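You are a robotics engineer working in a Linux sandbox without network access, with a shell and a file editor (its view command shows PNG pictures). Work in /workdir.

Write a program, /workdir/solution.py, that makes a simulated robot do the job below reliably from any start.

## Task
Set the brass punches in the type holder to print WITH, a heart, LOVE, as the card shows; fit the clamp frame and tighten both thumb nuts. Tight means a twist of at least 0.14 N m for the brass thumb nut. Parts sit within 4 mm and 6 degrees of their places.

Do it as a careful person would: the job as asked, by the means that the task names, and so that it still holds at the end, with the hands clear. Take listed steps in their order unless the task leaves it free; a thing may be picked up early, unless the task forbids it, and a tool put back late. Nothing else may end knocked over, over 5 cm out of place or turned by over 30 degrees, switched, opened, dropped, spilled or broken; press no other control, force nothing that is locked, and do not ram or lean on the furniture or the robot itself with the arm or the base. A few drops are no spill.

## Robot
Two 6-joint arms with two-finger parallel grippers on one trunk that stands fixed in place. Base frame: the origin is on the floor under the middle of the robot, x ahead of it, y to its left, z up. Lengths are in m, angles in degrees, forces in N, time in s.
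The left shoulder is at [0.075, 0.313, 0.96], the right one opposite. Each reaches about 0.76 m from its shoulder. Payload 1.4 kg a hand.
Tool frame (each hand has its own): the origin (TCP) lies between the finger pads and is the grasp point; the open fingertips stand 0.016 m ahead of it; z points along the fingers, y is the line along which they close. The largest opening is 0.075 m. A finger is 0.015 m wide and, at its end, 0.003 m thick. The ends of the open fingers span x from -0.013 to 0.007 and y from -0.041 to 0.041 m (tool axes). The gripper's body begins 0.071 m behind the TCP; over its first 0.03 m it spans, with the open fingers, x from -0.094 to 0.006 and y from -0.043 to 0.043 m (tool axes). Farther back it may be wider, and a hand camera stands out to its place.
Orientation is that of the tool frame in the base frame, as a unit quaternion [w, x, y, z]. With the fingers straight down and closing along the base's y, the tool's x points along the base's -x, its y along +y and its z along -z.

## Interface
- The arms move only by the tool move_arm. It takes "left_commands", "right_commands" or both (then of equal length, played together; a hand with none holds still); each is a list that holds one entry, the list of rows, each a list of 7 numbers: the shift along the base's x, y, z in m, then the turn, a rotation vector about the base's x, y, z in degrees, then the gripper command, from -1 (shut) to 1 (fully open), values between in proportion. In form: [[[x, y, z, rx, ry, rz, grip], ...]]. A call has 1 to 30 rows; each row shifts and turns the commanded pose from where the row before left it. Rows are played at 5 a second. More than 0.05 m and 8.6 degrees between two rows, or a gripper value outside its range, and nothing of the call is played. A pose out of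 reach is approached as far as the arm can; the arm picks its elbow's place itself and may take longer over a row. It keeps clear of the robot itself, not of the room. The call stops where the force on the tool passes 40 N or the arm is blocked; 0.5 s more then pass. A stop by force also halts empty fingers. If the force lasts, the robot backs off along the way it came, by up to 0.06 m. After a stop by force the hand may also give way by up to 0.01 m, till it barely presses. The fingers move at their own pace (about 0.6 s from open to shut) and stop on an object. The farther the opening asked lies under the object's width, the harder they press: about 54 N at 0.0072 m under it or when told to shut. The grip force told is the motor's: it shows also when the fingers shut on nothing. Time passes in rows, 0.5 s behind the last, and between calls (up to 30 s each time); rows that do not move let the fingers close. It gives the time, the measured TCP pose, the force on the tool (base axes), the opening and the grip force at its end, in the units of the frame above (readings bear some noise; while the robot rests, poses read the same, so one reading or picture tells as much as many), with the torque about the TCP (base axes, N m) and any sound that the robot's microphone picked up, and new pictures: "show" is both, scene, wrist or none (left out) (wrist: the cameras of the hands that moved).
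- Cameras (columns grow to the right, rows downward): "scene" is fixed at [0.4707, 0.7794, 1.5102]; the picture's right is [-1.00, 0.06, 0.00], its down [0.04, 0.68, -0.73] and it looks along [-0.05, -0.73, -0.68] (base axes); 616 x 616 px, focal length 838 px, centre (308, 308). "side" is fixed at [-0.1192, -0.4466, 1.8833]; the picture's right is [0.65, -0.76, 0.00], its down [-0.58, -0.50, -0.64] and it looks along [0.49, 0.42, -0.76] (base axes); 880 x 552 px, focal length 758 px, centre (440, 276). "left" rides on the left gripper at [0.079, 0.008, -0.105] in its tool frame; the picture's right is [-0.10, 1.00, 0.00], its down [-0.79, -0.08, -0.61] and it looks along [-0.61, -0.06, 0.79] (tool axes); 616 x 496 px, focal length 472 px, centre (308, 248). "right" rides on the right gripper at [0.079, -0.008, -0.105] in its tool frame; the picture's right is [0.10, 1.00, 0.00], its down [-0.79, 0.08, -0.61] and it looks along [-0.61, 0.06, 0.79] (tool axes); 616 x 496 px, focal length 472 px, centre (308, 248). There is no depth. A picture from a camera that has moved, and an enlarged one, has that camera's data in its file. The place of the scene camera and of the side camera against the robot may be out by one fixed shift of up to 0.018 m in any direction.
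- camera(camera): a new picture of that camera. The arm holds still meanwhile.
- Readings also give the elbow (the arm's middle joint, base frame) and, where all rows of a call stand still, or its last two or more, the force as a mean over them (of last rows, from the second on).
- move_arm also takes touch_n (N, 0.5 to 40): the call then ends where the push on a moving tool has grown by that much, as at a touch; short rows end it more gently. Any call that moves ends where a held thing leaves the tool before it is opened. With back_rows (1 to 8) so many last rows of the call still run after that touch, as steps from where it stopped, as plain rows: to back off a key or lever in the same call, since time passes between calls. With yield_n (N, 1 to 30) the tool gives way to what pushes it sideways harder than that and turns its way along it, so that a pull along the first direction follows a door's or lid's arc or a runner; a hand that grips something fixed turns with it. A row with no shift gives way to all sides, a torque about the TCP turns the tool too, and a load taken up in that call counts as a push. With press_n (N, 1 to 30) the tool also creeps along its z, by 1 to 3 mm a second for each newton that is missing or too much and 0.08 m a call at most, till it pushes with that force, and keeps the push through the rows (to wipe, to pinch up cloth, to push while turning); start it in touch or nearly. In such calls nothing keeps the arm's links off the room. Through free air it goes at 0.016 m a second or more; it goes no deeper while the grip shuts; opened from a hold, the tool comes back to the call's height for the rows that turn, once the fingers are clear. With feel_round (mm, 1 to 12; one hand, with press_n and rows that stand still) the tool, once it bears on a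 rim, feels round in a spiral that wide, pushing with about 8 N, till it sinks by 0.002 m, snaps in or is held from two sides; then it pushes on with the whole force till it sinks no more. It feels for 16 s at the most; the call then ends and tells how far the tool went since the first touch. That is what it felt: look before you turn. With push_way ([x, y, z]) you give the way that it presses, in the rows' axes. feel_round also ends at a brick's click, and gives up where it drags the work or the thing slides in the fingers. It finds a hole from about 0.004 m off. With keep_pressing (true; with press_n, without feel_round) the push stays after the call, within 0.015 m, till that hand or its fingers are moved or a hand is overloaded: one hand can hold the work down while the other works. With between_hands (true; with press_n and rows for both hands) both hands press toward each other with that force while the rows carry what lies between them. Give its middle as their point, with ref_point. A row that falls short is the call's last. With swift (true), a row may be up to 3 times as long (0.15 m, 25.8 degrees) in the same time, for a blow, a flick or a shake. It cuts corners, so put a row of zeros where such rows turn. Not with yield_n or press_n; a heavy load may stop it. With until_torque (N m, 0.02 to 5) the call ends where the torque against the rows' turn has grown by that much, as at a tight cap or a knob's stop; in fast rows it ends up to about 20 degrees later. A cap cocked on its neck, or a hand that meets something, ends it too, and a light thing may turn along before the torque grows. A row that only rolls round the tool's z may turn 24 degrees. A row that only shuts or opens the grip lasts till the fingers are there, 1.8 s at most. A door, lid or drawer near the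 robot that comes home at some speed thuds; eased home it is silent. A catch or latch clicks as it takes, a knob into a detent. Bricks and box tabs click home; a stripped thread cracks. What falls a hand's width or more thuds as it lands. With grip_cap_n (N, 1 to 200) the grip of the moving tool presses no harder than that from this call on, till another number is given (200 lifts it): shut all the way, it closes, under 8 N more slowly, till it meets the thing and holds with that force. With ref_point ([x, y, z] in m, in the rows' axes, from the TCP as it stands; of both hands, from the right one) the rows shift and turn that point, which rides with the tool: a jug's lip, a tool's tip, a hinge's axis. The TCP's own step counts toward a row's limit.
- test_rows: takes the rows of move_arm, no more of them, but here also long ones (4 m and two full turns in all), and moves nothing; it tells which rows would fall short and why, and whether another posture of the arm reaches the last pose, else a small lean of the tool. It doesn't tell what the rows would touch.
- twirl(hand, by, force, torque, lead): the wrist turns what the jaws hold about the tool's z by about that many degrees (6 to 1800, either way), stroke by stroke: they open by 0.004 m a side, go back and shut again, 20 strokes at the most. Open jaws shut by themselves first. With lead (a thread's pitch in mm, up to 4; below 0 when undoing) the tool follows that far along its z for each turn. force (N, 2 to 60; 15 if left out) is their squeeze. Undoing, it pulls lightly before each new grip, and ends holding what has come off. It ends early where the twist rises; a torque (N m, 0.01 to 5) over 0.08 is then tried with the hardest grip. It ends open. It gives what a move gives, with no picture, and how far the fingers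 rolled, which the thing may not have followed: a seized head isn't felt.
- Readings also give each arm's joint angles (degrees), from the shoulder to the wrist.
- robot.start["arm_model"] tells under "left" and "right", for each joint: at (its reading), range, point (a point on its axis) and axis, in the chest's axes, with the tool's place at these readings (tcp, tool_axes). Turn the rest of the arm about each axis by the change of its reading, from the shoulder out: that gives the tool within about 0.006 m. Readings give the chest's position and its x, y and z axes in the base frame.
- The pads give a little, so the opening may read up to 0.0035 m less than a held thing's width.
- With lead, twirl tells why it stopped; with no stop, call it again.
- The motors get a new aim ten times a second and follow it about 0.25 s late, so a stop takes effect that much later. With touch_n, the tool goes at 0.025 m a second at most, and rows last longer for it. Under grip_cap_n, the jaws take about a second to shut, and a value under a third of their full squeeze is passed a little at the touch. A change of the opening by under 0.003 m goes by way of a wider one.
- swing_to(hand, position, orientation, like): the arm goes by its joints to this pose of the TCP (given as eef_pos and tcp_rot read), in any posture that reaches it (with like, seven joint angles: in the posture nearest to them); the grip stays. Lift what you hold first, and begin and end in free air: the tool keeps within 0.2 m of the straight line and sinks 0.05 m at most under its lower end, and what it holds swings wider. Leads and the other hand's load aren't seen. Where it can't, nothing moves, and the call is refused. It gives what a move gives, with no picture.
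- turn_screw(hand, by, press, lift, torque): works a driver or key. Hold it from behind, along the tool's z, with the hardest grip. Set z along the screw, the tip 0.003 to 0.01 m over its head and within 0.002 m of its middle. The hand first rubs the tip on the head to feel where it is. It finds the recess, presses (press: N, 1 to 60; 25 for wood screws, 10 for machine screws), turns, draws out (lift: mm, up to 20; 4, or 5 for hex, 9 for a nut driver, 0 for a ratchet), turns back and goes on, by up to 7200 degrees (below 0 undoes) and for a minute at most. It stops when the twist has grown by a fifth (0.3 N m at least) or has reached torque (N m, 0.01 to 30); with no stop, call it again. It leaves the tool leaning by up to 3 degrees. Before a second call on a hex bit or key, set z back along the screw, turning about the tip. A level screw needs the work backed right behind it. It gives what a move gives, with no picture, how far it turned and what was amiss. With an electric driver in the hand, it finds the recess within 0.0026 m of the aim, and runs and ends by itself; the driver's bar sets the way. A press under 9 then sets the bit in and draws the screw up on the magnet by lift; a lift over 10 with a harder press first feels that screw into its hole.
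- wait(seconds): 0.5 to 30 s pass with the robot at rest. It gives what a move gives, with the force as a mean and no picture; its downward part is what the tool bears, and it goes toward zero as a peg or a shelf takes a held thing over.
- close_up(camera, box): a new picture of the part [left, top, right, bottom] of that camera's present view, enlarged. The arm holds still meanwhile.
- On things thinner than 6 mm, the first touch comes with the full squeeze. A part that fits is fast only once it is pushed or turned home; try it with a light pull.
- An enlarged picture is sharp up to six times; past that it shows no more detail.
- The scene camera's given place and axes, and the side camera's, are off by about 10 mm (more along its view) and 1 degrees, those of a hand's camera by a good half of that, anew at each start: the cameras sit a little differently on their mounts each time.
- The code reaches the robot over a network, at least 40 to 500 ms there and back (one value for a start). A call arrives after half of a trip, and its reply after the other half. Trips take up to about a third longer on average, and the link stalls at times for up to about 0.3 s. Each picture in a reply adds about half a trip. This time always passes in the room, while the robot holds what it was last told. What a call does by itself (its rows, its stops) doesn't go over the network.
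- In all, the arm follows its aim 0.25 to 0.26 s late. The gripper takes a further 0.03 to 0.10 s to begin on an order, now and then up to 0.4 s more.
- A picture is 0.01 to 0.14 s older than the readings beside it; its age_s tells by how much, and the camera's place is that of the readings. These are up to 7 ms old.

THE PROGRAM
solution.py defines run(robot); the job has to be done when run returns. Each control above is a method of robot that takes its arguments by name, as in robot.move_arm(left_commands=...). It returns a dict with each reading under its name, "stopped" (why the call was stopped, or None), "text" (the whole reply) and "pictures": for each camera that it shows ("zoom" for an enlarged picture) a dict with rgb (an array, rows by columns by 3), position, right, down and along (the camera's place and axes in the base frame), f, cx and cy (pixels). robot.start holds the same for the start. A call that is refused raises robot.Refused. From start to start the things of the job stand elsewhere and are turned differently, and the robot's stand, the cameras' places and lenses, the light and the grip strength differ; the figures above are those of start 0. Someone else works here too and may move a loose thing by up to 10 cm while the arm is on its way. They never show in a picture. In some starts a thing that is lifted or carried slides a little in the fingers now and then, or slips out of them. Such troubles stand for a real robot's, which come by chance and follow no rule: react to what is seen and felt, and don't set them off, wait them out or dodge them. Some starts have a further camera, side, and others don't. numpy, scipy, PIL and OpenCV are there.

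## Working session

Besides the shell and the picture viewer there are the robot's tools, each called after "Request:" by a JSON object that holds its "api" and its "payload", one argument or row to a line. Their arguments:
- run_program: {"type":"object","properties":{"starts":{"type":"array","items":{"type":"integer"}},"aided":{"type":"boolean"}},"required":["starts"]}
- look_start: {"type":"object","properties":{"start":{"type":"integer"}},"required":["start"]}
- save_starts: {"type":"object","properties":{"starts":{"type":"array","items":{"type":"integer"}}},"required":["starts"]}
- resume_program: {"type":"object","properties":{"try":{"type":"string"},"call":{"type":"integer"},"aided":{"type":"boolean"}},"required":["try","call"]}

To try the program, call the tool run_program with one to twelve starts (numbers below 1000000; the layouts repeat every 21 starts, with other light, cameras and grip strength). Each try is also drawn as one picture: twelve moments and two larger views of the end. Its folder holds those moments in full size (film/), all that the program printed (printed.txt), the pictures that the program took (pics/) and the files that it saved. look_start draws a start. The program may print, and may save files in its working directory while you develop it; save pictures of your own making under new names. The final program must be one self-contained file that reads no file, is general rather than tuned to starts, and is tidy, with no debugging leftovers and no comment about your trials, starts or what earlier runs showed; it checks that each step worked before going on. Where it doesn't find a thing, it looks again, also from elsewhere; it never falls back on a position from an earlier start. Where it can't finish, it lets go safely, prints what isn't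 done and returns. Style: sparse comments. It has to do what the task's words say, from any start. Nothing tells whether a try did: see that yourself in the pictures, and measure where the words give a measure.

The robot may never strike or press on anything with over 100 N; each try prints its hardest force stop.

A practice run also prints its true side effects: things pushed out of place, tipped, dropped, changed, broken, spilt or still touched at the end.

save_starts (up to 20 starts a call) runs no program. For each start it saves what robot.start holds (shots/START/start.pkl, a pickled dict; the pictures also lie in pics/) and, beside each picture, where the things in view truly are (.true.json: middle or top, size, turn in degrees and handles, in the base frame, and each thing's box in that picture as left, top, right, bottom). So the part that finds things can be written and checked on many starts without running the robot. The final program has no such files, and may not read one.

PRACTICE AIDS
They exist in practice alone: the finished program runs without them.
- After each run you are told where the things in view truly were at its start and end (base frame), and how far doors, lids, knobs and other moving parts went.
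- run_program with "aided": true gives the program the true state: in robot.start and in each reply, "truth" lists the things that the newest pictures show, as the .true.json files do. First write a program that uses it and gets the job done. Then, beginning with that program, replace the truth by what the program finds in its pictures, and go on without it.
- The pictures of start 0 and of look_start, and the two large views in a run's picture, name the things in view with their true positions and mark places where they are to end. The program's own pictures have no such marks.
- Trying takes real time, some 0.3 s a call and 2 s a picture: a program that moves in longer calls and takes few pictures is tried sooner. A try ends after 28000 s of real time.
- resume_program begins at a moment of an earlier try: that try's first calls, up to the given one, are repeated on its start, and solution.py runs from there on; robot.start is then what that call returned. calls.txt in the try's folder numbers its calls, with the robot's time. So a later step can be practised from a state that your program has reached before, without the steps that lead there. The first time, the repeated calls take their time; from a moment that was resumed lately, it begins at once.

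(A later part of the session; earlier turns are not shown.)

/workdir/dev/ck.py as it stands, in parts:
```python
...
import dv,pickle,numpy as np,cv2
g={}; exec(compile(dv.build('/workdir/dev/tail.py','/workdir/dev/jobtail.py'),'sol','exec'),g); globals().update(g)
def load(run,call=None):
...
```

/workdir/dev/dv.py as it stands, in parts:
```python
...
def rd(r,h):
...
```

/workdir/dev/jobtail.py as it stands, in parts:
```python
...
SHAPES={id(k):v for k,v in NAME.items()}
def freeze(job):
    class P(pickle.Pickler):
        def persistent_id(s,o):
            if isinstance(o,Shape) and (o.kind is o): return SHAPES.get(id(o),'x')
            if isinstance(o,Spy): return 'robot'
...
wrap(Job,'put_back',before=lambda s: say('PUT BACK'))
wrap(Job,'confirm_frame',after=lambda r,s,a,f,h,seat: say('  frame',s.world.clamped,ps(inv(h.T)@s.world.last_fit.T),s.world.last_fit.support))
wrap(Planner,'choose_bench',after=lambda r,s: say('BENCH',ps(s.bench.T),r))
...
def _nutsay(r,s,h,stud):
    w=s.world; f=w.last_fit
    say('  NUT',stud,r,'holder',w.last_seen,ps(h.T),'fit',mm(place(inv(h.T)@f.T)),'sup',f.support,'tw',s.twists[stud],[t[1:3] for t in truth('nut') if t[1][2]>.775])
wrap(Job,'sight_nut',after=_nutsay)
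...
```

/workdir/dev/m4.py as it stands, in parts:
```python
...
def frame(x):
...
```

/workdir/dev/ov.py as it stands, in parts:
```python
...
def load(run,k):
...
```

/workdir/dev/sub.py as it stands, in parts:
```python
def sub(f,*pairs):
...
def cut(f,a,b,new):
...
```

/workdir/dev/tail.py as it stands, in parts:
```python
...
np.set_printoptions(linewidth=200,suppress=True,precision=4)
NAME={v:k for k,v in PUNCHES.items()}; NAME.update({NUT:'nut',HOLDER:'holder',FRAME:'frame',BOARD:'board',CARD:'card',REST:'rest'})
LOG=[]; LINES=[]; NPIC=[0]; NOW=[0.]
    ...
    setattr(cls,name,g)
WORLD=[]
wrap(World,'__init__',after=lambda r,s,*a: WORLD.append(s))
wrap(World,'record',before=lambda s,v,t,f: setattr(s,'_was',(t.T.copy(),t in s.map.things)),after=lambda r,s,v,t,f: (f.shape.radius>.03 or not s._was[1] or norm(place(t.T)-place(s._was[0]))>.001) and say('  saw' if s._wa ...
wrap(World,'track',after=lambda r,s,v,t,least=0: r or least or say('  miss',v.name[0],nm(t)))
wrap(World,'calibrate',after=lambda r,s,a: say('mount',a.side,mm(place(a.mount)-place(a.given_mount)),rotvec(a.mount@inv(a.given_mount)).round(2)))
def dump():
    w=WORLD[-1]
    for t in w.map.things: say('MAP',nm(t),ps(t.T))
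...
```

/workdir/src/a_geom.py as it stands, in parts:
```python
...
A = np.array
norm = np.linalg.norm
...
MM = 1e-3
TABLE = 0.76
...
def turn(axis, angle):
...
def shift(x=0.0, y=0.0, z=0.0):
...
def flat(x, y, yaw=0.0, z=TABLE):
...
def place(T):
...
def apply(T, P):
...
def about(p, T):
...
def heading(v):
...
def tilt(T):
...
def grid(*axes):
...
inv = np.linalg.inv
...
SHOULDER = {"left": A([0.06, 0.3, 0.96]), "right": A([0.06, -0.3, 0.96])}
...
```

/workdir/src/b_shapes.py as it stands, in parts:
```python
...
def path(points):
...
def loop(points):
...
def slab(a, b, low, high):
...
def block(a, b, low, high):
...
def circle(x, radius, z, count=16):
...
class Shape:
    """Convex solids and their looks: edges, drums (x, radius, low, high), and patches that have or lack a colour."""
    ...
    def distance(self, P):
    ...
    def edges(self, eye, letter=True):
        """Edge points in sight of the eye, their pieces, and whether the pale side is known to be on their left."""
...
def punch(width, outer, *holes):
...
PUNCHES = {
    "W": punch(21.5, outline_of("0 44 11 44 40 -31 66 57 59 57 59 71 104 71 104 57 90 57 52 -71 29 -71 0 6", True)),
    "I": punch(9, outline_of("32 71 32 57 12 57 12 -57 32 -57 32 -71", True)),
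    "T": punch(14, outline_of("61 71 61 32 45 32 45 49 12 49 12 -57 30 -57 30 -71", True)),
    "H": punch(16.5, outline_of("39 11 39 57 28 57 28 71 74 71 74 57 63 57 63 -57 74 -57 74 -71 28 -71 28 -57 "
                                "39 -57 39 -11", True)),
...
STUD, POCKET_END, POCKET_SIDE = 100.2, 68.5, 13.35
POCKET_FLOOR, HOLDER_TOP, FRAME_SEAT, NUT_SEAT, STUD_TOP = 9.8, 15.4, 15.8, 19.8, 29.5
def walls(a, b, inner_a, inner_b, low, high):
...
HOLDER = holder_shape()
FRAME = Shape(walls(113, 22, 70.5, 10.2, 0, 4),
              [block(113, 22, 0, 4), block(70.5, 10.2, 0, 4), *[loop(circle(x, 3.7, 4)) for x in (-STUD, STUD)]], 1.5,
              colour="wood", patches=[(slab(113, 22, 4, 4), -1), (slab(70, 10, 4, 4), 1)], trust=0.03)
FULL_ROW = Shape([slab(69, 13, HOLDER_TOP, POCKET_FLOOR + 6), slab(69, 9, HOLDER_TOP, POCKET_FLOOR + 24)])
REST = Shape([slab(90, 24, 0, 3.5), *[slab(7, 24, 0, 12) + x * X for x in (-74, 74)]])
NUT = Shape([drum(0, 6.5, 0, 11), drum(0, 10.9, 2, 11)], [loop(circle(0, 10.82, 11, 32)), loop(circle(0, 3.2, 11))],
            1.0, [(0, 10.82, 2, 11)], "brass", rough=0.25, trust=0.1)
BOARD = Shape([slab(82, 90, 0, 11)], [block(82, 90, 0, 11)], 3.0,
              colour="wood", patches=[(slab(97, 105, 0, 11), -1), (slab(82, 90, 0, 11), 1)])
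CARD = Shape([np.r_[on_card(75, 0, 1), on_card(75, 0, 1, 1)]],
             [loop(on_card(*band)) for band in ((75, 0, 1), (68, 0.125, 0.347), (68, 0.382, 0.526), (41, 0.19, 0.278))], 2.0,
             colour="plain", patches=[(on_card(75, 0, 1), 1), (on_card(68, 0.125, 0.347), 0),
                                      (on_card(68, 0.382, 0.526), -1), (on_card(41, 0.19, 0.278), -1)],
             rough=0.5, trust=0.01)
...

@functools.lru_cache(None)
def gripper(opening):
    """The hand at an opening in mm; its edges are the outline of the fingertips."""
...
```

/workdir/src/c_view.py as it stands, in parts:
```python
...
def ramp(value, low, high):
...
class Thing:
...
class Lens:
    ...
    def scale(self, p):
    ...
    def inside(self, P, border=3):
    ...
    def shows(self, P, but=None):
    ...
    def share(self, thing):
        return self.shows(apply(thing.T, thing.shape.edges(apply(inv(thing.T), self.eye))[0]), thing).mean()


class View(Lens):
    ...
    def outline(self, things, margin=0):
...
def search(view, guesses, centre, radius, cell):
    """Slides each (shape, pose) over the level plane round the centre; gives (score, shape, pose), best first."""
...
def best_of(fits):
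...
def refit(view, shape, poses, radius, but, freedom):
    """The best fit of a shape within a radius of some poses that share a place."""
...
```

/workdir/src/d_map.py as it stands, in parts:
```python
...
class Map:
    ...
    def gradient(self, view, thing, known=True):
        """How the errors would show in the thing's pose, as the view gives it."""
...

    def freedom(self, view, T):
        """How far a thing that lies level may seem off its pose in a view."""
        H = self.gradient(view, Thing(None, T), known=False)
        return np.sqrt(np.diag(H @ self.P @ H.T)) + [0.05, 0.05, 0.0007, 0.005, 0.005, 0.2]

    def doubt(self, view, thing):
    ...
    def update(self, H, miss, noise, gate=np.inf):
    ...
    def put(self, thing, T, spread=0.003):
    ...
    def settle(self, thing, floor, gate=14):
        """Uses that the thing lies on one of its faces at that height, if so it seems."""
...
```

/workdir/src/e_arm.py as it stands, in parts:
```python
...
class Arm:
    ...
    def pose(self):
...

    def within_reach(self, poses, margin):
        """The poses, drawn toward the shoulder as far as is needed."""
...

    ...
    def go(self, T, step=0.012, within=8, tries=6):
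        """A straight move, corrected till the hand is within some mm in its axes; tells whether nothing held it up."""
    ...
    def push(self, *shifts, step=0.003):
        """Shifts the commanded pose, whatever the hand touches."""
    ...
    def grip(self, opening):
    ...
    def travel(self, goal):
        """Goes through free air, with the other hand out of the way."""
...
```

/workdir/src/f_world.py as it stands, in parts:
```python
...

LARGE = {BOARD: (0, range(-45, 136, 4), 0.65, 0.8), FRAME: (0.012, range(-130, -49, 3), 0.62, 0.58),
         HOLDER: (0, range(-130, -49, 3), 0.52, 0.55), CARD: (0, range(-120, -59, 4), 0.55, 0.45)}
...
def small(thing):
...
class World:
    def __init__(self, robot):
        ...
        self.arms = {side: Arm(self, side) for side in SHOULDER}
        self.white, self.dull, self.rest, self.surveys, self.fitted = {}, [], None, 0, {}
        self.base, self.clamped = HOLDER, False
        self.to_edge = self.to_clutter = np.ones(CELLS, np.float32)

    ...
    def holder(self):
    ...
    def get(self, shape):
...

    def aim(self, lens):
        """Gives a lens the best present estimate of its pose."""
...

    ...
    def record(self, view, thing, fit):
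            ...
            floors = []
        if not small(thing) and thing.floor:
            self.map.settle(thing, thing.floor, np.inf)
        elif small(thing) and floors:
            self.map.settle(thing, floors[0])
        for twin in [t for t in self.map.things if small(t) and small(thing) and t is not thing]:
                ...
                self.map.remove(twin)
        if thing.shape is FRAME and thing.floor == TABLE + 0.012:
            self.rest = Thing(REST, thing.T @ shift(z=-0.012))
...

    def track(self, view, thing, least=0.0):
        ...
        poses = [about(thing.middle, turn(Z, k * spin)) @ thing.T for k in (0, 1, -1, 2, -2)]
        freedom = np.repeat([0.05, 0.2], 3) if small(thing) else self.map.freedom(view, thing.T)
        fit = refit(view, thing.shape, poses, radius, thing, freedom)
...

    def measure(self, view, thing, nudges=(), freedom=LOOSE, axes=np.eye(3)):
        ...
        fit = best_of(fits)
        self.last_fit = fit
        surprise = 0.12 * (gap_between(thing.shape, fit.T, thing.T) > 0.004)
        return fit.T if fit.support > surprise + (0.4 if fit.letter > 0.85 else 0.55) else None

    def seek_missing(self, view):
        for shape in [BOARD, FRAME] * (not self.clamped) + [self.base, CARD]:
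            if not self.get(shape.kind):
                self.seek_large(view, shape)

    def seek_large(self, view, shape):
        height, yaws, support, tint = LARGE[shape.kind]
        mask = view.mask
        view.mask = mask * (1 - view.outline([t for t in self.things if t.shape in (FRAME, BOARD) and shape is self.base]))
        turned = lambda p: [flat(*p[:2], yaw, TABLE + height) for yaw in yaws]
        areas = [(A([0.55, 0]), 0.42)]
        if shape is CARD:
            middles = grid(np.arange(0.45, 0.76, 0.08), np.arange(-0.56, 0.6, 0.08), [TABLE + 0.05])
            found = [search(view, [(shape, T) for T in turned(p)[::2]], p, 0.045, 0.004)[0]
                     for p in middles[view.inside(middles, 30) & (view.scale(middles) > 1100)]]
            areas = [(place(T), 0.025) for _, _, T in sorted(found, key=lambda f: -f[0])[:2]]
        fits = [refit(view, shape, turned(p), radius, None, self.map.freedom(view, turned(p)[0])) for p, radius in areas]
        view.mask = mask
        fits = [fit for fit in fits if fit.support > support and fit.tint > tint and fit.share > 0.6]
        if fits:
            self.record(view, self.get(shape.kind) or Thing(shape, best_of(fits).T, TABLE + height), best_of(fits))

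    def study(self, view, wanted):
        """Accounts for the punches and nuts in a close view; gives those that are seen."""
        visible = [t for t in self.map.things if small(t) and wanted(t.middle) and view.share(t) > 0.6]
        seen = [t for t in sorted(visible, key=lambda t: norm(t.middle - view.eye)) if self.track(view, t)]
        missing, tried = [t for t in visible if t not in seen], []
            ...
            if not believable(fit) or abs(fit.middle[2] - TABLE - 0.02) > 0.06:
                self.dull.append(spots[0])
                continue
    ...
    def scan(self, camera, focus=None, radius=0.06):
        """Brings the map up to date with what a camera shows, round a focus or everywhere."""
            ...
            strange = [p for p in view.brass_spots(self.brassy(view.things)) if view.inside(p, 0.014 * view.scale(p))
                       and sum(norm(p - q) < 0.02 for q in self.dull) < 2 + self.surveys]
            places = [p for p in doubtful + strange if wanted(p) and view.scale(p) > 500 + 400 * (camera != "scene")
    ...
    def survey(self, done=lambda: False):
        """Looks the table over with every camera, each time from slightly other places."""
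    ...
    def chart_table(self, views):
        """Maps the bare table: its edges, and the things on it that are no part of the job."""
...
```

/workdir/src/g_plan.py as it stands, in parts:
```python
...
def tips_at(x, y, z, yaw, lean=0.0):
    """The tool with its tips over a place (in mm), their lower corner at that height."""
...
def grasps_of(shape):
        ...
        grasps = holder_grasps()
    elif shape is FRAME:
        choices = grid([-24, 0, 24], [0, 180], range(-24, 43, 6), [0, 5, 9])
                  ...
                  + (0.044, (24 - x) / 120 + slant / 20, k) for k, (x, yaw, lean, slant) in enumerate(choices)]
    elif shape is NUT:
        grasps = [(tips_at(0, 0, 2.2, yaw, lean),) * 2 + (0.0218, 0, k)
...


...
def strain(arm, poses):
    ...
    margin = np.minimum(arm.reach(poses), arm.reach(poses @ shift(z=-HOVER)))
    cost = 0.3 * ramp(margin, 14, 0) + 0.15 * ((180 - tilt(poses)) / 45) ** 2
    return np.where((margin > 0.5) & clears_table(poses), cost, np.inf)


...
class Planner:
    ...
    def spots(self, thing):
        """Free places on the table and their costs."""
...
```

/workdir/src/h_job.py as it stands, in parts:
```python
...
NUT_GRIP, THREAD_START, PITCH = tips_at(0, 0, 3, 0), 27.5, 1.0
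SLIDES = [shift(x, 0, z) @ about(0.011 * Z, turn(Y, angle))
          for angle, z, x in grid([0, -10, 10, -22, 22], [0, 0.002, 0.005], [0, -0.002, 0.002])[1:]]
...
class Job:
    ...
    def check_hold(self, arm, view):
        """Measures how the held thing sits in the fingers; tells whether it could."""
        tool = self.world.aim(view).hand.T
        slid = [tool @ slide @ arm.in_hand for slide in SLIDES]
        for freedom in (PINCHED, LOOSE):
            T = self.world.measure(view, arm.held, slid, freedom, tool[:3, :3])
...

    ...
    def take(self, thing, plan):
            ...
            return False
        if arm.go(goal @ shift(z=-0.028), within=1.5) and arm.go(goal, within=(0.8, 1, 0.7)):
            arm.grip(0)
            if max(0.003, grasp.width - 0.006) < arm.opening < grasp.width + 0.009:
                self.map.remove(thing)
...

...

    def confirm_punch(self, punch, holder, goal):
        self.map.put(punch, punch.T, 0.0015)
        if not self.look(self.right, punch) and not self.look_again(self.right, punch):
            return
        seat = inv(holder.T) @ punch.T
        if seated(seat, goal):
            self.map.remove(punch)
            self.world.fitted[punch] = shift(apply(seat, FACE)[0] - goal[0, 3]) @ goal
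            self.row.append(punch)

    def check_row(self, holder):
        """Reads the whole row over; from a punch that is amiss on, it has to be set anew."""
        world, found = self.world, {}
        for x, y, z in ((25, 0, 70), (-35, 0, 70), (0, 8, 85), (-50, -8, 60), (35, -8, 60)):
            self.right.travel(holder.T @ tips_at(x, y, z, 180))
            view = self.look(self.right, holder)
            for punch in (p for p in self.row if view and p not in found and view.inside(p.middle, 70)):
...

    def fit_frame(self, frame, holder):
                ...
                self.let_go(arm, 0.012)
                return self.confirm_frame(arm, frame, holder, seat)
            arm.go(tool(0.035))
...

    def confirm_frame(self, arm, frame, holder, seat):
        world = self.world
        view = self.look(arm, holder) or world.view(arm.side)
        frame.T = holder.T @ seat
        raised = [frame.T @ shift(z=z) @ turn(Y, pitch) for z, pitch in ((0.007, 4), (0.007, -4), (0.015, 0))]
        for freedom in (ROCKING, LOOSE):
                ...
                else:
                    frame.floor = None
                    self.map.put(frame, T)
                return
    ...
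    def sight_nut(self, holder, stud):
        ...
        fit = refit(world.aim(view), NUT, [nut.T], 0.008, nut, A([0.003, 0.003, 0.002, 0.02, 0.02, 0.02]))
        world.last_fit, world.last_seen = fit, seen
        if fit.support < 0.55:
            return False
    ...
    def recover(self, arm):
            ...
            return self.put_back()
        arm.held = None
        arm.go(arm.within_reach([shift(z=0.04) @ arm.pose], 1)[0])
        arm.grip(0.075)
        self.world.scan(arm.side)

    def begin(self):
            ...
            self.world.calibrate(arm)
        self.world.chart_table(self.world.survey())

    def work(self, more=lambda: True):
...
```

View /workdir/v/m.png

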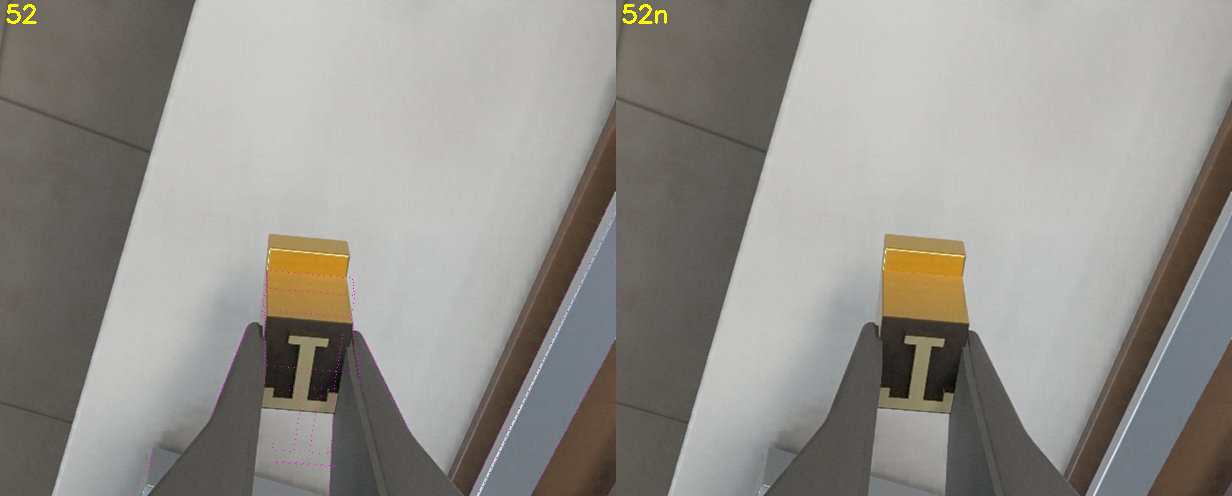

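```bash
cd /workdir && python dev/mv.py 031_start25 166 177 'letter t' | cut -c1-190; cat > dev/sl.py <<'E'
"slides of held things in the hand, from the truth"
import sys; sys.path[:0]=['/workdir/dev']
from dv import *
for run in sys.argv[1:]:
    LOG,st=pickle.load(open('/workdir/runs/%s/log.pkl'%run,'rb')); prev={}; n=0
    for i,(nm,k,r) in enumerate(LOG):
        for h in ('left','right'):
            if h+'_commands' not in k: continue
            T=rd(r,h); near=[t for t in r.get('truth') or [] if norm(A(t['centre'])-place(T))<.035 and any(w in t['name'] for w in ('punch','nut','frame','holder')) and 'rest' not in t['name']]
            if r[h+'_grip_force']<10 or not near: prev.pop(h,None); continue
            t=min(near,key=lambda t:norm(A(t['centre'])-place(T))); p=apply(inv(T),A(t['centre']))*1e3
            if h in prev and prev[h][0]==t['name'] and (abs(p-prev[h][1])>[4.5,9,3.2]).any(): print(run,i+1,h,t['name'],(p-prev[h][1]).round(1),'tilt',prev[h][2],t['tilt'],'grip',r[h+'_grip_force'],'op',r[h+'_opening'],'rows',len(k[h+'_commands'][0]),'dt %.1f'%(r['t']-LOG[i-1][2].get('t',0)))
            prev[h]=(t['name'],p,t['tilt'])
E
python dev/sl.py 031_start{23,25,27,30,33,37} 018_start0 018_start1
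```

```text
166 move r rows 3 cmd [  2.5  -0.4 -13.2] [-0.6 -0.5 -0.8] got [0. 0. 0.] F [-0.  0.  1.] op 26.6 [([0.372, -0.16, 0.772], -25.0, 0)]
167 move r rows 4 cmd [  0.4  -0.4 -27.9] [ 0.1  0.  -0.1] got [  0.3   0.  -28.3] F [0. 0. 2.] op 26.6 [([0.372, -0.16, 0.772], -25.0, 0)]
168 move r rows 1 cmd [0. 0. 0.] [0. 0. 0.] got [ 0.5 -0.9  0.2] F [-1.  0.  1.] op 13.3 [([0.374, -0.161, 0.772], -25.0, 0)]
169 move r rows 6 cmd [ 0.  0. 28.] [0. 0. 0.] got [-0.7  0.4 24.8] F [-1. -0. -3.] op 13.0 [([0.374, -0.161, 0.783], -26.0, 0)]
170 move r rows 22 cmd [-7.5 -1.6 11.3] [  -3.5    2.1 -140. ] got [-8.5 -2.7 12.2] F [ 3.  2. -2.] op 13.0 [([0.363, -0.162, 0.795], -165.0, 1)]
171 came  [([0.363, -0.162, 0.795], -165.0, 1)]
172 clos  [([0.363, -0.162, 0.795], -165.0, 1)]
173 move r rows 3 cmd [  2.4  -0.9 -16. ] [8.1 2.9 0.2] got [  2.7  -0.8 -14.4] F [-2.  1.  0.] op 13.0 [([0.365, -0.161, 0.781], -165.0, 8)]
174 move r rows 4 cmd [ -0.    0.2 -10. ] [-0.1 -0.   0.1] got [ 0.6  0.8 -7.5] F [-2. -1.  8.] op 13.0 [([0.366, -0.16, 0.774], -165.0, 8)]
175 move r rows 3 cmd [-1.3  0.3 -4.1] [-0.5 -0.   0.8] got [-0.4  1.3 -1. ] F [-2. -4. 14.] op 13.0 [([0.366, -0.16, 0.773], -165.0, 8)]
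176 move r rows 1 cmd [0. 0. 0.] [0. 0. 0.] got [ 0.4 -0.1  1.5] F [-1. -1.  0.] op 24.8 [([0.366, -0.16, 0.772], -166.0, 0)]
177 move r rows 7 cmd [ 2.7 -6.6 40.8] [ 0.1 -0.  -0.2] got [ 1.  -7.2 31.8] F [ 0.  1. -2.] op 24.8 [([0.366, -0.16, 0.772], -166.0, 0)]
031_start23 67 right type holder [-2.  -1.7 -4.1] tilt 4 5 grip 56.8 op 0.0109 rows 24 dt 5.7
031_start23 168 right letter i punch [ 0.3  2.8 -4.2] tilt 0 0 grip 56.7 op 0.0166 rows 16 dt 4.1
031_start23 190 right letter t punch [-2.1  4.4 -6.2] tilt 0 0 grip 57.1 op 0.017 rows 22 dt 5.2
031_start23 249 right letter h punch [ 3.7 -3.1 -6.7] tilt 90 13 grip 56.5 op 0.017 rows 20 dt 4.8
031_start23 288 right heart punch [-1.3  0.4 -3.5] tilt 1 1 grip 56.1 op 0.017 rows 23 dt 5.4
031_start23 356 right letter l punch [ 4.1  1.4 -3.6] tilt 0 0 grip 57.3 op 0.0166 rows 26 dt 6.1
031_start23 501 right clamp frame [-1.   0.1 -3.4] tilt 0 0 grip 56.8 op 0.0435 rows 11 dt 3.0
031_start23 512 right letter t punch [ 0.2 -0.1 -8.1] tilt 0 0 grip 56.9 op 0.0435 rows 5 dt 1.8
031_start23 513 right letter t punch [ 0.  -0.1 -3.7] tilt 0 0 grip 56.9 op 0.0435 rows 2 dt 1.1
031_start25 88 left letter w punch [-0.8 -3.9  4.7] tilt 0 1 grip 56.8 op 0.0209 rows 17 dt 4.2
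031_start25 106 right letter w punch [ 2.2 -1.7 -3.2] tilt 0 0 grip 56.8 op 0.0173 rows 14 dt 3.5
031_start25 169 right letter t punch [ 0.  -1.2 13.8] tilt 0 0 grip 56.8 op 0.013 rows 6 dt 1.9
031_start25 214 right letter h punch [ 1.5 -0.8 -4. ] tilt 10 1 grip 57.2 op 0.0158 rows 13 dt 3.3
031_start25 257 left heart punch [ 0.2 -8.3  5.4] tilt 0 4 grip 57.1 op 0.0151 rows 14 dt 3.5
031_start25 303 left letter l punch [-5.4 -3.1  6.1] tilt 0 1 grip 57.4 op 0.0173 rows 16 dt 4.0
031_start25 318 right letter l punch [-1.  -1.2 -3.3] tilt 0 0 grip 57.0 op 0.0169 rows 28 dt 6.4
031_start25 384 right letter v punch [-2.9  0.6 -4. ] tilt 1 0 grip 56.7 op 0.0144 rows 19 dt 4.6
031_start25 436 right letter e punch [-2.6 -4.5 -4.2] tilt 35 0 grip 56.7 op 0.0119 rows 18 dt 4.4
031_start25 488 right letter t punch [ 0.3  0.4 -5.5] tilt 0 0 grip 57.2 op 0.0436 rows 2 dt 1.2
031_start25 498 right letter t punch [-0.2 -1.8 -9.3] tilt 0 0 grip 56.9 op 0.0436 rows 5 dt 1.7
031_start25 499 right letter t punch [-0.1  0.2 -4.9] tilt 0 0 grip 57.0 op 0.0436 rows 4 dt 1.5
031_start25 510 right brass thumb nut [ 1.7 -0.6  4. ] tilt 1 1 grip 56.7 op 0.0198 rows 29 dt 6.8
031_start27 69 right type holder [ 0.1 -1.3  3.6] tilt 0 2 grip 56.7 op 0.048 rows 6 dt 2.0
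031_start27 85 left letter w punch [5.3 2.1 0.5] tilt 0 1 grip 56.8 op 0.017 rows 17 dt 4.4
031_start27 107 right letter w punch [ 6.4  0.4 -5.1] tilt 0 0 grip 56.4 op 0.017 rows 28 dt 6.5
031_start27 141 right letter i punch [-7.  -1.3  0.2] tilt 1 4 grip 57.3 op 0.0077 rows 14 dt 3.8
031_start27 234 right letter h punch [-5.1  0.5 -0.2] tilt 1 1 grip 56.6 op 0.017 rows 20 dt 5.0
031_start27 275 left heart punch [5.2 4.9 0.6] tilt 0 0 grip 56.8 op 0.017 rows 15 dt 3.9
031_start27 481 right letter o punch [-4.7 -5.6 -4.1] tilt 0 0 grip 56.9 op 0.017 rows 11 dt 3.1
031_start27 596 right letter h punch [ 0.1  0.1 -3.2] tilt 0 0 grip 56.9 op 0.0437 rows 2 dt 1.2
031_start27 672 right brass thumb nut [-2.2  0.6  3.3] tilt 0 0 grip 57.3 op 0.0208 rows 23 dt 6.5
031_start27 738 right brass thumb nut [-8.2  9.1  3.1] tilt 0 0 grip 57.0 op 0.0201 rows 23 dt 5.6
031_start27 749 right brass thumb nut [-1.5 -1.8  3.2] tilt 0 0 grip 57.2 op 0.0201 rows 22 dt 7.5
031_start27 758 right brass thumb nut [-3.6 -0.9  3.8] tilt 0 0 grip 57.0 op 0.0208 rows 22 dt 5.7
031_start27 775 right brass thumb nut [-2.6 -2.4  3.7] tilt 0 0 grip 56.5 op 0.0205 rows 22 dt 5.3
031_start27 803 right brass thumb nut [-2.  -1.4  3.6] tilt 0 0 grip 56.8 op 0.0208 rows 22 dt 6.9
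031_start27 812 right brass thumb nut [-1.9 -2.4  3.6] tilt 0 0 grip 57.4 op 0.0198 rows 22 dt 6.9
031_start27 837 right brass thumb nut [-8.4 -1.6  4.1] tilt 0 0 grip 57.2 op 0.0205 rows 21 dt 5.5
031_start27 846 right brass thumb nut [-11.2  -4.8   3.3] tilt 0 0 grip 57.1 op 0.0201 rows 22 dt 7.4
031_start27 855 right brass thumb nut [-7.5 -1.1  2.3] tilt 0 0 grip 56.8 op 0.0205 rows 22 dt 9.7
031_start27 864 right brass thumb nut [-9.5 -4.4  3.4] tilt 0 0 grip 57.0 op 0.0201 rows 22 dt 7.1
031_start27 873 right brass thumb nut [-9.7 -2.7  2.7] tilt 0 0 grip 57.3 op 0.0205 rows 22 dt 7.7
031_start27 882 right brass thumb nut [-8.9 -1.8  3.6] tilt 0 0 grip 56.9 op 0.0201 rows 22 dt 9.3
031_start27 891 right brass thumb nut [-8.2 -2.1  3.4] tilt 0 0 grip 57.3 op 0.0208 rows 22 dt 7.7
031_start27 900 right brass thumb nut [-8.3 -2.   2.6] tilt 0 0 grip 56.9 op 0.0201 rows 22 dt 8.5
031_start27 911 right brass thumb nut [-9.  -3.1  2.9] tilt 0 0 grip 57.1 op 0.0208 rows 22 dt 7.9
031_start30 88 right type holder [ 0.2 -1.   4.4] tilt 0 2 grip 55.8 op 0.0477 rows 6 dt 2.2
031_start30 89 right type holder [ 3.1  1.3 -3.5] tilt 2 3 grip 55.8 op 0.0477 rows 11 dt 3.4
031_start30 174 left letter t punch [-7.1  3.2  3.4] tilt 1 1 grip 55.9 op 0.0129 rows 12 dt 3.6
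031_start30 217 left letter h punch [-1.1  2.   3.5] tilt 8 0 grip 56.0 op 0.0155 rows 11 dt 3.3
031_start30 236 right letter h punch [-5.1  6.2 -0.2] tilt 1 0 grip 56.0 op 0.017 rows 9 dt 2.9
031_start30 529 right letter o punch [-3.6 11.9 -1. ] tilt 1 1 grip 56.4 op 0.0248 rows 18 dt 4.7
031_start30 566 left letter v punch [-7.9  0.9  4.1] tilt 0 1 grip 55.9 op 0.017 rows 17 dt 4.6
031_start30 608 left letter e punch [-4.6 -2.5  3.8] tilt 0 0 grip 55.5 op 0.017 rows 10 dt 3.0
031_start30 657 right clamp frame [-4.7  2.9 -0.1] tilt 0 1 grip 56.0 op 0.0437 rows 9 dt 2.8
031_start30 666 right letter h punch [-0.1 -0.5 -4. ] tilt 0 0 grip 55.9 op 0.0437 rows 3 dt 1.7
031_start30 688 right brass thumb nut [ 4.  -9.4  1.2] tilt 0 0 grip 56.1 op 0.02 rows 23 dt 5.9
031_start30 720 right brass thumb nut [ 9.  -4.8 -0.8] tilt 0 0 grip 55.7 op 0.0207 rows 22 dt 5.6
031_start30 729 right brass thumb nut [ 8.8 -6.2 -1. ] tilt 0 0 grip 55.8 op 0.02 rows 22 dt 5.6
031_start30 738 right brass thumb nut [10.  -6.  -1.8] tilt 0 0 grip 56.0 op 0.0204 rows 22 dt 5.5
031_start30 747 right brass thumb nut [11.4 -5.3 -1.1] tilt 0 0 grip 55.8 op 0.0204 rows 22 dt 5.4
031_start30 755 right brass thumb nut [10.8 -5.5 -0.6] tilt 0 0 grip 56.0 op 0.0204 rows 22 dt 5.5
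031_start30 764 right brass thumb nut [ 9.9 -5.  -1.8] tilt 0 0 grip 56.6 op 0.0207 rows 22 dt 5.5
031_start30 774 right brass thumb nut [11.9 -5.6 -0.4] tilt 0 0 grip 56.1 op 0.02 rows 22 dt 6.0
031_start30 783 right brass thumb nut [ 9.8 -5.1 -0.9] tilt 0 0 grip 56.4 op 0.0207 rows 22 dt 5.5
031_start30 792 right brass thumb nut [11.5 -4.8 -1.9] tilt 0 0 grip 56.2 op 0.02 rows 22 dt 5.6
031_start33 82 right type holder [ 2.6  1.8 -4.2] tilt 3 2 grip 58.7 op 0.0479 rows 23 dt 5.4
031_start33 102 right letter w punch [-6.4  9.  -2.6] tilt 0 1 grip 58.7 op 0.0171 rows 14 dt 3.5
031_start33 123 right letter i punch [ -4.3 -12.9  -8.5] tilt 0 1 grip 58.8 op 0.0168 rows 15 dt 3.7
031_start33 179 right letter t punch [ 9.8  4.1 -4. ] tilt 1 0 grip 58.8 op 0.0171 rows 30 dt 6.8
031_start33 228 right letter h punch [ 0.  13.7 -2.9] tilt 0 0 grip 59.4 op 0.0171 rows 19 dt 4.5
031_start33 289 right heart punch [-1.9 -4.5 -3.7] tilt 0 0 grip 58.6 op 0.0171 rows 13 dt 3.3
031_start33 339 right letter l punch [ 1.  12.2 -2.7] tilt 0 1 grip 58.5 op 0.0168 rows 14 dt 3.5
031_start33 397 right letter o punch [-19.   11.6  -3.5] tilt 1 1 grip 59.2 op 0.0171 rows 17 dt 4.2
031_start33 414 right letter o punch [ 1.1 -2.7 -3.2] tilt 1 0 grip 59.0 op 0.0171 rows 11 dt 3.0
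031_start33 437 right letter v punch [ 4.3  9.8 -1.4] tilt 0 0 grip 58.9 op 0.0171 rows 16 dt 4.0
031_start33 462 left letter e punch [-0.1 -1.6  4.2] tilt 0 0 grip 59.3 op 0.0171 rows 15 dt 3.8
031_start33 484 right letter e punch [ 2.4 -4.7 -3.9] tilt 0 0 grip 59.1 op 0.0168 rows 12 dt 3.4
031_start33 535 right letter h punch [ 0.3  0.2 -3.4] tilt 0 0 grip 59.1 op 0.0434 rows 2 dt 1.1
031_start33 536 right letter h punch [-0.1 -0.  -3.5] tilt 0 0 grip 58.8 op 0.0434 rows 3 dt 1.3
031_start33 572 right brass thumb nut [ 2.6 -9.1 -1.5] tilt 0 0 grip 59.2 op 0.0204 rows 16 dt 4.2
031_start33 583 right brass thumb nut [-11.1   6.1   2.6] tilt 1 0 grip 58.9 op 0.0202 rows 23 dt 5.6
031_start33 612 right brass thumb nut [ 4.6 -5.2 -0.4] tilt 0 0 grip 59.1 op 0.0204 rows 22 dt 5.6
031_start33 621 right brass thumb nut [ 5.7 -5.8  0.7] tilt 0 0 grip 59.6 op 0.0202 rows 22 dt 5.1
031_start33 631 right brass thumb nut [ 6.1 -4.4  0.3] tilt 0 0 grip 59.2 op 0.0207 rows 22 dt 5.1
031_start33 660 right brass thumb nut [ 6.5 -5.7  0.5] tilt 0 0 grip 59.3 op 0.0202 rows 22 dt 6.7
031_start33 670 right brass thumb nut [ 4.5 -5.3 -0.1] tilt 0 0 grip 59.2 op 0.0204 rows 22 dt 6.0
031_start33 686 right brass thumb nut [-9.  -8.4  0.9] tilt 0 0 grip 59.7 op 0.0204 rows 22 dt 6.0
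031_start33 695 right brass thumb nut [ -8.1 -12.3  -1.2] tilt 0 0 grip 59.1 op 0.0204 rows 21 dt 5.4
031_start33 704 right brass thumb nut [ -7.4 -13.3  -1.9] tilt 0 0 grip 59.6 op 0.0207 rows 22 dt 6.4
031_start33 713 right brass thumb nut [ -7.2 -10.7  -0.7] tilt 0 0 grip 58.8 op 0.0207 rows 22 dt 7.1
031_start33 722 right brass thumb nut [-10.6  -9.4  -0.3] tilt 0 0 grip 58.9 op 0.0202 rows 22 dt 9.2
031_start33 731 right brass thumb nut [ -9.6 -12.1  -0.7] tilt 0 0 grip 58.5 op 0.0207 rows 22 dt 6.8
031_start33 740 right brass thumb nut [-11.3  -9.2  -0.2] tilt 0 0 grip 59.0 op 0.0202 rows 22 dt 6.8
031_start33 759 right brass thumb nut [-6.7 -0.9  1.2] tilt 0 0 grip 58.9 op 0.0199 rows 30 dt 6.7
031_start33 769 right brass thumb nut [-11.4  -9.6  -0.6] tilt 0 1 grip 59.2 op 0.0207 rows 22 dt 6.0
031_start33 778 right brass thumb nut [-10.   -9.6   0.3] tilt 0 0 grip 59.0 op 0.0202 rows 22 dt 9.1
031_start37 149 right letter i punch [-4.9 -1.9 -3.8] tilt 0 0 grip 57.7 op 0.0167 rows 28 dt 6.5
031_start37 244 left letter t punch [ 0.4 -4.2  4.9] tilt 1 0 grip 57.0 op 0.0129 rows 21 dt 5.2
031_start37 316 right letter h punch [-4.3 -1.3 -3.8] tilt 0 0 grip 56.9 op 0.0171 rows 27 dt 6.3
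031_start37 448 right letter o punch [-5.5 -2.5 -3.1] tilt 0 1 grip 57.2 op 0.0171 rows 26 dt 6.1
031_start37 573 right letter t punch [ 1.6  0.1 -3.3] tilt 0 0 grip 57.8 op 0.0433 rows 2 dt 1.2
031_start37 574 right letter t punch [-0.6  1.7 -9.9] tilt 0 0 grip 56.6 op 0.0433 rows 5 dt 1.9
031_start37 575 right letter t punch [-0.3 -0.5 -5. ] tilt 0 0 grip 56.8 op 0.0433 rows 3 dt 1.4
031_start37 623 right brass thumb nut [ 4.6 -0.6 -1.6] tilt 1 0 grip 56.9 op 0.0205 rows 23 dt 5.6
031_start37 727 right brass thumb nut [5.5 4.2 2.8] tilt 0 0 grip 56.8 op 0.0201 rows 21 dt 7.1
031_start37 736 right brass thumb nut [5.3 4.  2.7] tilt 0 0 grip 56.9 op 0.0205 rows 21 dt 7.4
031_start37 754 right brass thumb nut [4.9 4.9 2.4] tilt 0 0 grip 57.1 op 0.0205 rows 21 dt 7.5
031_start37 765 right brass thumb nut [2.  5.7 4. ] tilt 0 0 grip 56.7 op 0.0201 rows 21 dt 7.6
031_start37 774 right brass thumb nut [5.7 3.5 1.3] tilt 0 0 grip 56.9 op 0.0201 rows 21 dt 7.5
031_start37 783 right brass thumb nut [5.  3.6 2.9] tilt 0 0 grip 56.7 op 0.0205 rows 21 dt 7.5
031_start37 792 right brass thumb nut [5.2 4.9 1.4] tilt 0 0 grip 57.1 op 0.0198 rows 21 dt 6.7
031_start37 801 right brass thumb nut [1.9 5.7 3.5] tilt 0 0 grip 57.5 op 0.0205 rows 21 dt 9.0
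018_start0 80 right type holder [ 3.3  4.  -7.2] tilt 14 6 grip 53.8 op 0.011 rows 23 dt 5.3
018_start0 122 left letter w punch [ 5.8 -8.2 12.1] tilt 1 3 grip 53.9 op 0.0248 rows 16 dt 4.0
018_start0 124 left letter w punch [-14.1   8.5 -11.4] tilt 3 0 grip 54.0 op 0.0248 rows 4 dt 180.9
018_start0 141 right letter w punch [-6.7 -0.4 -2.2] tilt 0 0 grip 53.9 op 0.0173 rows 12 dt 3.1
018_start0 166 left letter i punch [-2.  -7.2 -4.1] tilt 90 11 grip 54.4 op 0.0167 rows 30 dt 6.7
018_start0 185 right letter i punch [12.8  9.3 -2.3] tilt 1 0 grip 53.9 op 0.0167 rows 26 dt 5.9
018_start0 228 right letter t punch [13.3  9.  -2.8] tilt 0 1 grip 53.9 op 0.0167 rows 25 dt 5.6
018_start0 327 left heart punch [-5.5 -1.9  2.1] tilt 0 0 grip 54.0 op 0.0169 rows 15 dt 3.6
018_start0 428 left letter o punch [-6.8 -1.1  3.8] tilt 1 0 grip 53.9 op 0.0169 rows 12 dt 3.1
018_start0 503 right letter v punch [16.7  5.7 -4.3] tilt 0 0 grip 53.8 op 0.0169 rows 26 dt 5.9
018_start0 561 right letter e punch [-6.1 18.9  1.2] tilt 88 10 grip 53.6 op 0.0169 rows 18 dt 4.3
018_start0 581 right letter e punch [16.7  8.7 -2.7] tilt 0 0 grip 54.2 op 0.0167 rows 24 dt 5.5
018_start1 66 right type holder [ 3.9 -1.1 -4.3] tilt 1 0 grip 53.3 op 0.048 rows 13 dt 3.3
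018_start1 105 right letter w punch [ 5.4 -5.3 -5.5] tilt 0 1 grip 54.5 op 0.0172 rows 14 dt 3.5
018_start1 134 right letter i punch [ 9.7  1.7 -5.5] tilt 0 0 grip 54.3 op 0.0081 rows 17 dt 4.1
018_start1 151 right letter i punch [-2.4 -4.5 -6.8] tilt 0 0 grip 54.4 op 0.0167 rows 30 dt 6.7
018_start1 201 right letter t punch [ 5.5  4.5 -0.4] tilt 0 0 grip 54.1 op 0.0169 rows 11 dt 2.8
018_start1 246 right letter h punch [-7.2 -6.8 -5.8] tilt 0 0 grip 54.4 op 0.0169 rows 27 dt 6.1
018_start1 285 right letter h punch [-0.4  2.4  6.4] tilt 13 1 grip 54.1 op 0.0169 rows 15 dt 3.7
018_start1 304 right letter h punch [ 0.9 -3.5 -4.2] tilt 0 0 grip 54.1 op 0.0169 rows 13 dt 479.6
018_start1 335 right letter h punch [0.5 4.9 8.6] tilt 14 2 grip 54.2 op 0.0172 rows 23 dt 4.5
018_start1 403 right heart punch [-6.  -5.4 -6.4] tilt 0 0 grip 53.9 op 0.0169 rows 26 dt 5.9
018_start1 434 right letter l punch [ 8.  -7.1 -5.5] tilt 0 0 grip 53.6 op 0.0169 rows 15 dt 3.7
018_start1 481 right letter o punch [ 3.8 -8.2 -7.6] tilt 0 1 grip 54.6 op 0.0172 rows 13 dt 3.2
018_start1 509 right letter v punch [-11.7  -7.6  -4.4] tilt 0 0 grip 54.1 op 0.0169 rows 29 dt 6.5
018_start1 577 right letter e punch [-8.5 -6.1 -6.3] tilt 0 0 grip 54.2 op 0.0167 rows 24 dt 5.4
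```

```bash
cd /workdir && rm dev/sl.py && python - <<'E'
import sys; sys.path[:0]=['/workdir/dev']
from sub import *
# shapes
cut('src/b_shapes.py','FRAME = Shape(','FULL_ROW =','''FRAME_BODY = walls(113, 22, 70.5, 10.2, 0, 4)
FRAME_LINES = [block(113, 22, 0, 4), block(70.5, 10.2, 0, 4), *[loop(circle(x, 3.7, 4)) for x in (-STUD, STUD)]]
FRAME = Shape(FRAME_BODY, FRAME_LINES, 1.5, (), "wood", [(slab(113, 22, 4, 4), -1), (slab(70, 10, 4, 4), 1)], trust=0.03)
STRAY_FRAME = Shape(FRAME_BODY, FRAME_LINES, 1.5, (), "wood", [(slab(113, 22, 4, 4), -1), (slab(72, 12, 4, 4), 0)],
                    trust=0.03, kind=FRAME)
''')
sub('src/c_view.py',('''        return self.shows(apply(thing.T, thing.shape.edges(apply(inv(thing.T), self.eye))[0]), thing).mean()
''','''        """How much of a thing is in sight; a letter that shows whole counts for most of its punch."""
        P, _, letter = thing.shape.edges(apply(inv(thing.T), self.eye))
        seen = self.shows(apply(thing.T, P), thing)
        return max(seen.mean(), 0.8 * seen[letter].sum() / max(letter.sum(), 1))
'''))
sub('src/d_map.py',('''    def freedom(self, view, T):
        """How far a thing that lies level may seem off its pose in a view."""
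        H = self.gradient(view, Thing(None, T), known=False)
        return np.sqrt(np.diag(H @ self.P @ H.T)) + [0.05, 0.05, 0.0007, 0.005, 0.005, 0.2]
''','''    def freedom(self, view, T, level):
        """How far a large thing may seem off its pose in a view."""
        H = self.gradient(view, Thing(None, T), known=False)
        rise, lean = (0.0007, 0.005) if level else (0.012, 0.1)
        return np.sqrt(np.diag(H @ self.P @ H.T)) + [0.05, 0.05, rise, lean, lean, 0.2]
'''))
f='src/f_world.py'
cut(f,'LARGE = {','LOOSE =','''# height over the table (None: any), headings, and the support and colour that a fit needs
LARGE = {BOARD: (0, range(-45, 136, 4), 0.65, 0.8), FRAME: (0.012, range(-130, -49, 3), 0.62, 0.58),
         HOLDER: (0, range(-130, -49, 3), 0.52, 0.55), CARD: (0, range(-120, -59, 4), 0.52, 0.25)}
SOUGHT = {**LARGE, STRAY_FRAME: (None, range(-180, 0, 3), 0.66, 0.6)}
''')
sub(f,('self.white, self.dull, self.rest, self.surveys, self.fitted = {}, [], None, 0, {}\n        self.base, self.clamped = HOLDER, False',
       'self.white, self.dull, self.fitted = {}, collections.defaultdict(list), {}\n        self.base, self.rest, self.clamped, self.surveys = HOLDER, None, False, 0'),
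 ('self.dull.append(spots[0])','self.dull[view.name].append(spots[0])'),
 ('for q in self.dull)','for q in self.dull[camera])'),
 ('''        if not small(thing) and thing.floor:
            self.map.settle(thing, thing.floor, np.inf)
        elif small(thing) and floors:
''','''        if not small(thing) and thing.floor:
            self.map.settle(thing, thing.floor, np.inf)
        elif floors:
'''),
 ('if thing.shape is FRAME and thing.floor == TABLE + 0.012:','if thing.shape is FRAME:'),
 ('self.map.freedom(view, thing.T)','self.map.freedom(view, thing.T, thing.floor)'),
 ('        self.last_fit = fit\n',''),
 ('''    def aim(self, lens):''','''    def complete(self):
        return all(map(self.get, LARGE)) and sum(map(small, self.map.things)) >= len(PUNCHES) + 2

    def aim(self, lens):'''))
cut(f,'    def seek_missing','    def study','''    def seek_missing(self, view):
        frames = [FRAME] + [STRAY_FRAME] * (self.surveys > 0 and view.name != "scene")
        for shape in [BOARD, *frames] * (not self.clamped) + [self.base, CARD]:
            if not self.get(shape.kind):
                self.seek_large(view, shape)

    def seek_large(self, view, shape):
        height, yaws, support, tint = SOUGHT.get(shape) or SOUGHT[shape.kind]
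        floor = None if height is None else TABLE + height
        turned = lambda p: [flat(*p[:2], yaw, floor or TABLE + 0.005) for yaw in yaws]
        lookalikes = {HOLDER: [FRAME, BOARD], FRAME: [HOLDER] * (floor is None)}.get(shape.kind, [])
        mask, view.mask = view.mask, view.mask * (1 - view.outline(filter(None, map(self.get, lookalikes))))
        areas = [(A([0.55, 0]), 0.42)]
        if shape is CARD:
            middles = grid(np.arange(0.45, 0.76, 0.08), np.arange(-0.56, 0.6, 0.08), [TABLE + 0.05])
            found = [search(view, [(shape, T) for T in turned(p)[::2]], p, 0.045, 0.004)[0]
                     for p in middles[view.inside(middles, 30) & (view.scale(middles) > 1100)]]
            areas = [(place(T), 0.025) for _, _, T in sorted(found, key=lambda f: -f[0])[:2]]
        fits = [refit(view, shape, turned(p), radius, None, self.map.freedom(view, turned(p)[0], floor))
                for p, radius in areas]
        view.mask = mask
        fits = [fit for fit in fits if fit.support > support and fit.tint > tint and fit.share > 0.6]
        if fits:
            self.record(view, self.get(shape.kind) or Thing(shape, best_of(fits).T, floor), best_of(fits))

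''')
g='src/g_plan.py'
cut(g,'    elif shape is FRAME:','    elif shape is NUT:','''    elif shape.kind is FRAME:
        grasps = frame_grasps()
''')
sub(g,('''@functools.lru_cache(None)
def grasps_of''','''def frame_grasps():
    """Across its width: with the tips past its lower face, or, if it lies flat, only with their ends."""
    grasps = []
    for x, yaw, lean in grid([-24, 0, 24], [0, 180], range(-24, 43, 6)):
        for slant, z, cost in ((0, -2, 0), (5, -0.5, 0.25), (9, -0.5, 0.45), (0, 1.6, 0.6 + abs(x) / 60)):
            tool = shift(0, 0.022, z * MM) @ turn(X, slant) @ tips_at(x if yaw else -x, -22, 0, yaw, lean)
            grasps.append((tool, tool, 0.044, cost + (24 - x) / 120, len(grasps)))
    return grasps


@functools.lru_cache(None)
def grasps_of'''),
 ('''    cost = 0.3 * ramp(margin, 14, 0) + 0.15 * ((180 - tilt(poses)) / 45) ** 2
''','''    cost = 0.3 * ramp(margin, 14, 0) + 0.15 * ((180 - tilt(poses)) / 45) ** 2 + 0.4 * arm.stretch(poses) ** 2
'''))
sub('src/e_arm.py',('''    def within_reach(''','''    def stretch(self, T):
        """From 0 to 1: the farther out the hand is, the less exactly it comes to rest."""
        return ramp(norm((place(T) - SHOULDER[self.side])[..., :2], axis=-1), 0.47, 0.65)

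    def within_reach('''))
h='src/h_job.py'
cut(h,'SLIDES = [','ASIDE =','''SWINGS = [shift(x) @ about(0.011 * Z, turn(Y, angle)) for angle, x in grid([0, -10, 10, -22, 22], [0, -0.002, 0.002])]
''')
sub(h,('''        tool = self.world.aim(view).hand.T
        slid = [tool @ slide @ arm.in_hand for slide in SLIDES]
''','''        tool, down = self.world.aim(view).hand.T, -self.origin.release[2, :3]
        slid = [tool @ swing @ arm.in_hand @ pose(sag * MM * down) for swing in SWINGS for sag in range(0, 16, 3)]
'''),
 ('''        if arm.go(goal @ shift(z=-0.028), within=1.5) and arm.go(goal, within=(0.8, 1, 0.7)):
            arm.grip(0)
''','''        leeway = 1 + 1.5 * arm.stretch(goal)
        if arm.go(goal @ shift(z=-0.028), within=1.5 * leeway) and arm.go(goal, within=leeway * A([0.8, 1, 0.7])):
            if thing.shape is STRAY_FRAME:
                arm.push(-0.0015 * Z)
            arm.grip(0)
'''),
 ('''        world.last_fit, world.last_seen = fit, seen
''',''),
 ('''                    frame.floor = None
''','''                    frame.shape, frame.floor = STRAY_FRAME, None
'''),
 ('''        self.world.chart_table(self.world.survey())
''','''        views = self.world.survey()
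        if not self.world.complete():
            views += self.world.survey(self.world.complete)
        self.world.chart_table(views)
'''),
 ('''        arm.held = None
        arm.go(arm.within_reach([shift(z=0.04) @ arm.pose], 1)[0])
        arm.grip(0.075)
        self.world.scan(arm.side)
''','''        thing, arm.held, holder = arm.held, None, self.world.holder
        if thing.shape.kind is HOLDER:
            self.map.put(thing, flat(*place(arm.pose @ arm.in_hand)[:2], heading(arm.pose[:3] @ arm.in_hand[:, 0])), 0.01)
        arm.go(arm.within_reach([shift(z=0.04) @ arm.pose], 1)[0])
        arm.grip(0.075)
        if thing.shape.kind is FRAME and holder and holder.distance(place(arm.pose) * [1, 1, 0] + TABLE * Z) < 0.02:
            self.confirm_frame(arm, thing, holder)
        self.world.scan(arm.side)
'''),
 ('return self.confirm_frame(arm, frame, holder, seat)','return self.confirm_frame(arm, frame, holder)'),
 ('def confirm_frame(self, arm, frame, holder, seat):','def confirm_frame(self, arm, frame, holder):'),
 ('frame.T = holder.T @ seat\n','frame.T = holder.T @ shift(z=FRAME_SEAT * MM)\n'))
cut(h,'    def confirm_punch','    def check_row','''    def confirm_punch(self, punch, holder, goal):
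        """Adds a punch to the row if it shows seated; if not, it counts as loose again."""
        arm, fitted = self.right, self.world.fitted
        fitted[punch] = goal
        for _ in range(2):
            view = self.look(arm, holder)
            seat = view and self.read_seat(view, holder, punch)
            if seat is not None:
                fitted[punch] = seat
                return self.row.append(punch)
            arm.travel(shift(z=0.02) @ arm.pose)
        self.map.put(punch, holder.T @ fitted.pop(punch))
        if not self.look(arm, punch):
            self.look_again(arm, punch)

''')
sub('dev/tail.py',("WORLD=[]\n","WORLD=[]\n_best=best_of\ndef best_of(fits):\n    f=_best(fits)\n    if WORLD: WORLD[-1].last_fit=f\n    return f\n"),("NAME.update({NUT:'nut',","NAME.update({STRAY_FRAME:'stray',NUT:'nut',"))
sub('dev/jobtail.py',("'holder',w.last_seen,","'holder',"),("after=lambda r,s,a,f,h,seat:","after=lambda r,s,a,f,h:"),("isinstance(o,Shape) and (o.kind is o)","isinstance(o,Shape) and id(o) in SHAPES"))
E
grep -n "FRAME" src/*.py | grep -v "FRAME_" | cut -c1-170; awk 'length>120 {print FILENAME": "FNR": "length}' src/*.py
```

```text
src/b_shapes.py:174:                    trust=0.03, kind=FRAME)
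src/f_world.py:4:LARGE = {BOARD: (0, range(-45, 136, 4), 0.65, 0.8), FRAME: (0.012, range(-130, -49, 3), 0.62, 0.58),
src/f_world.py:6:SOUGHT = {**LARGE, STRAY_FRAME: (None, range(-180, 0, 3), 0.66, 0.6)}
src/f_world.py:111:        if thing.shape is FRAME:
src/f_world.py:146:        frames = [FRAME] + [STRAY_FRAME] * (self.surveys > 0 and view.name != "scene")
src/f_world.py:155:        lookalikes = {HOLDER: [FRAME, BOARD], FRAME: [HOLDER] * (floor is None)}.get(shape.kind, [])
src/f_world.py:249:            elif view.share(thing) > 0.7 and thing.shape in (self.base, FRAME):
src/g_plan.py:58:    elif shape.kind is FRAME:
src/g_plan.py:238:        world, holder, frame = self.world, self.world.holder, self.world.get(FRAME)
src/h_job.py:85:            if thing.shape is STRAY_FRAME:
src/h_job.py:297:                    frame.shape, frame.floor = STRAY_FRAME, None
src/h_job.py:399:                self.find(FRAME)
src/h_job.py:410:            self.fit_frame(self.find(FRAME), holder)
src/h_job.py:428:        if thing.shape.kind is FRAME and holder and holder.distance(place(arm.pose) * [1, 1, 0] + TABLE * Z) < 0.02:
src/b_shapes.py: 172: 121
src/b_shapes.py: 182: 125
src/f_world.py: 260: 121
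src/g_plan.py: 7: 123
src/g_plan.py: 252: 143
src/h_job.py: 122: 122
src/h_job.py: 425: 122
```

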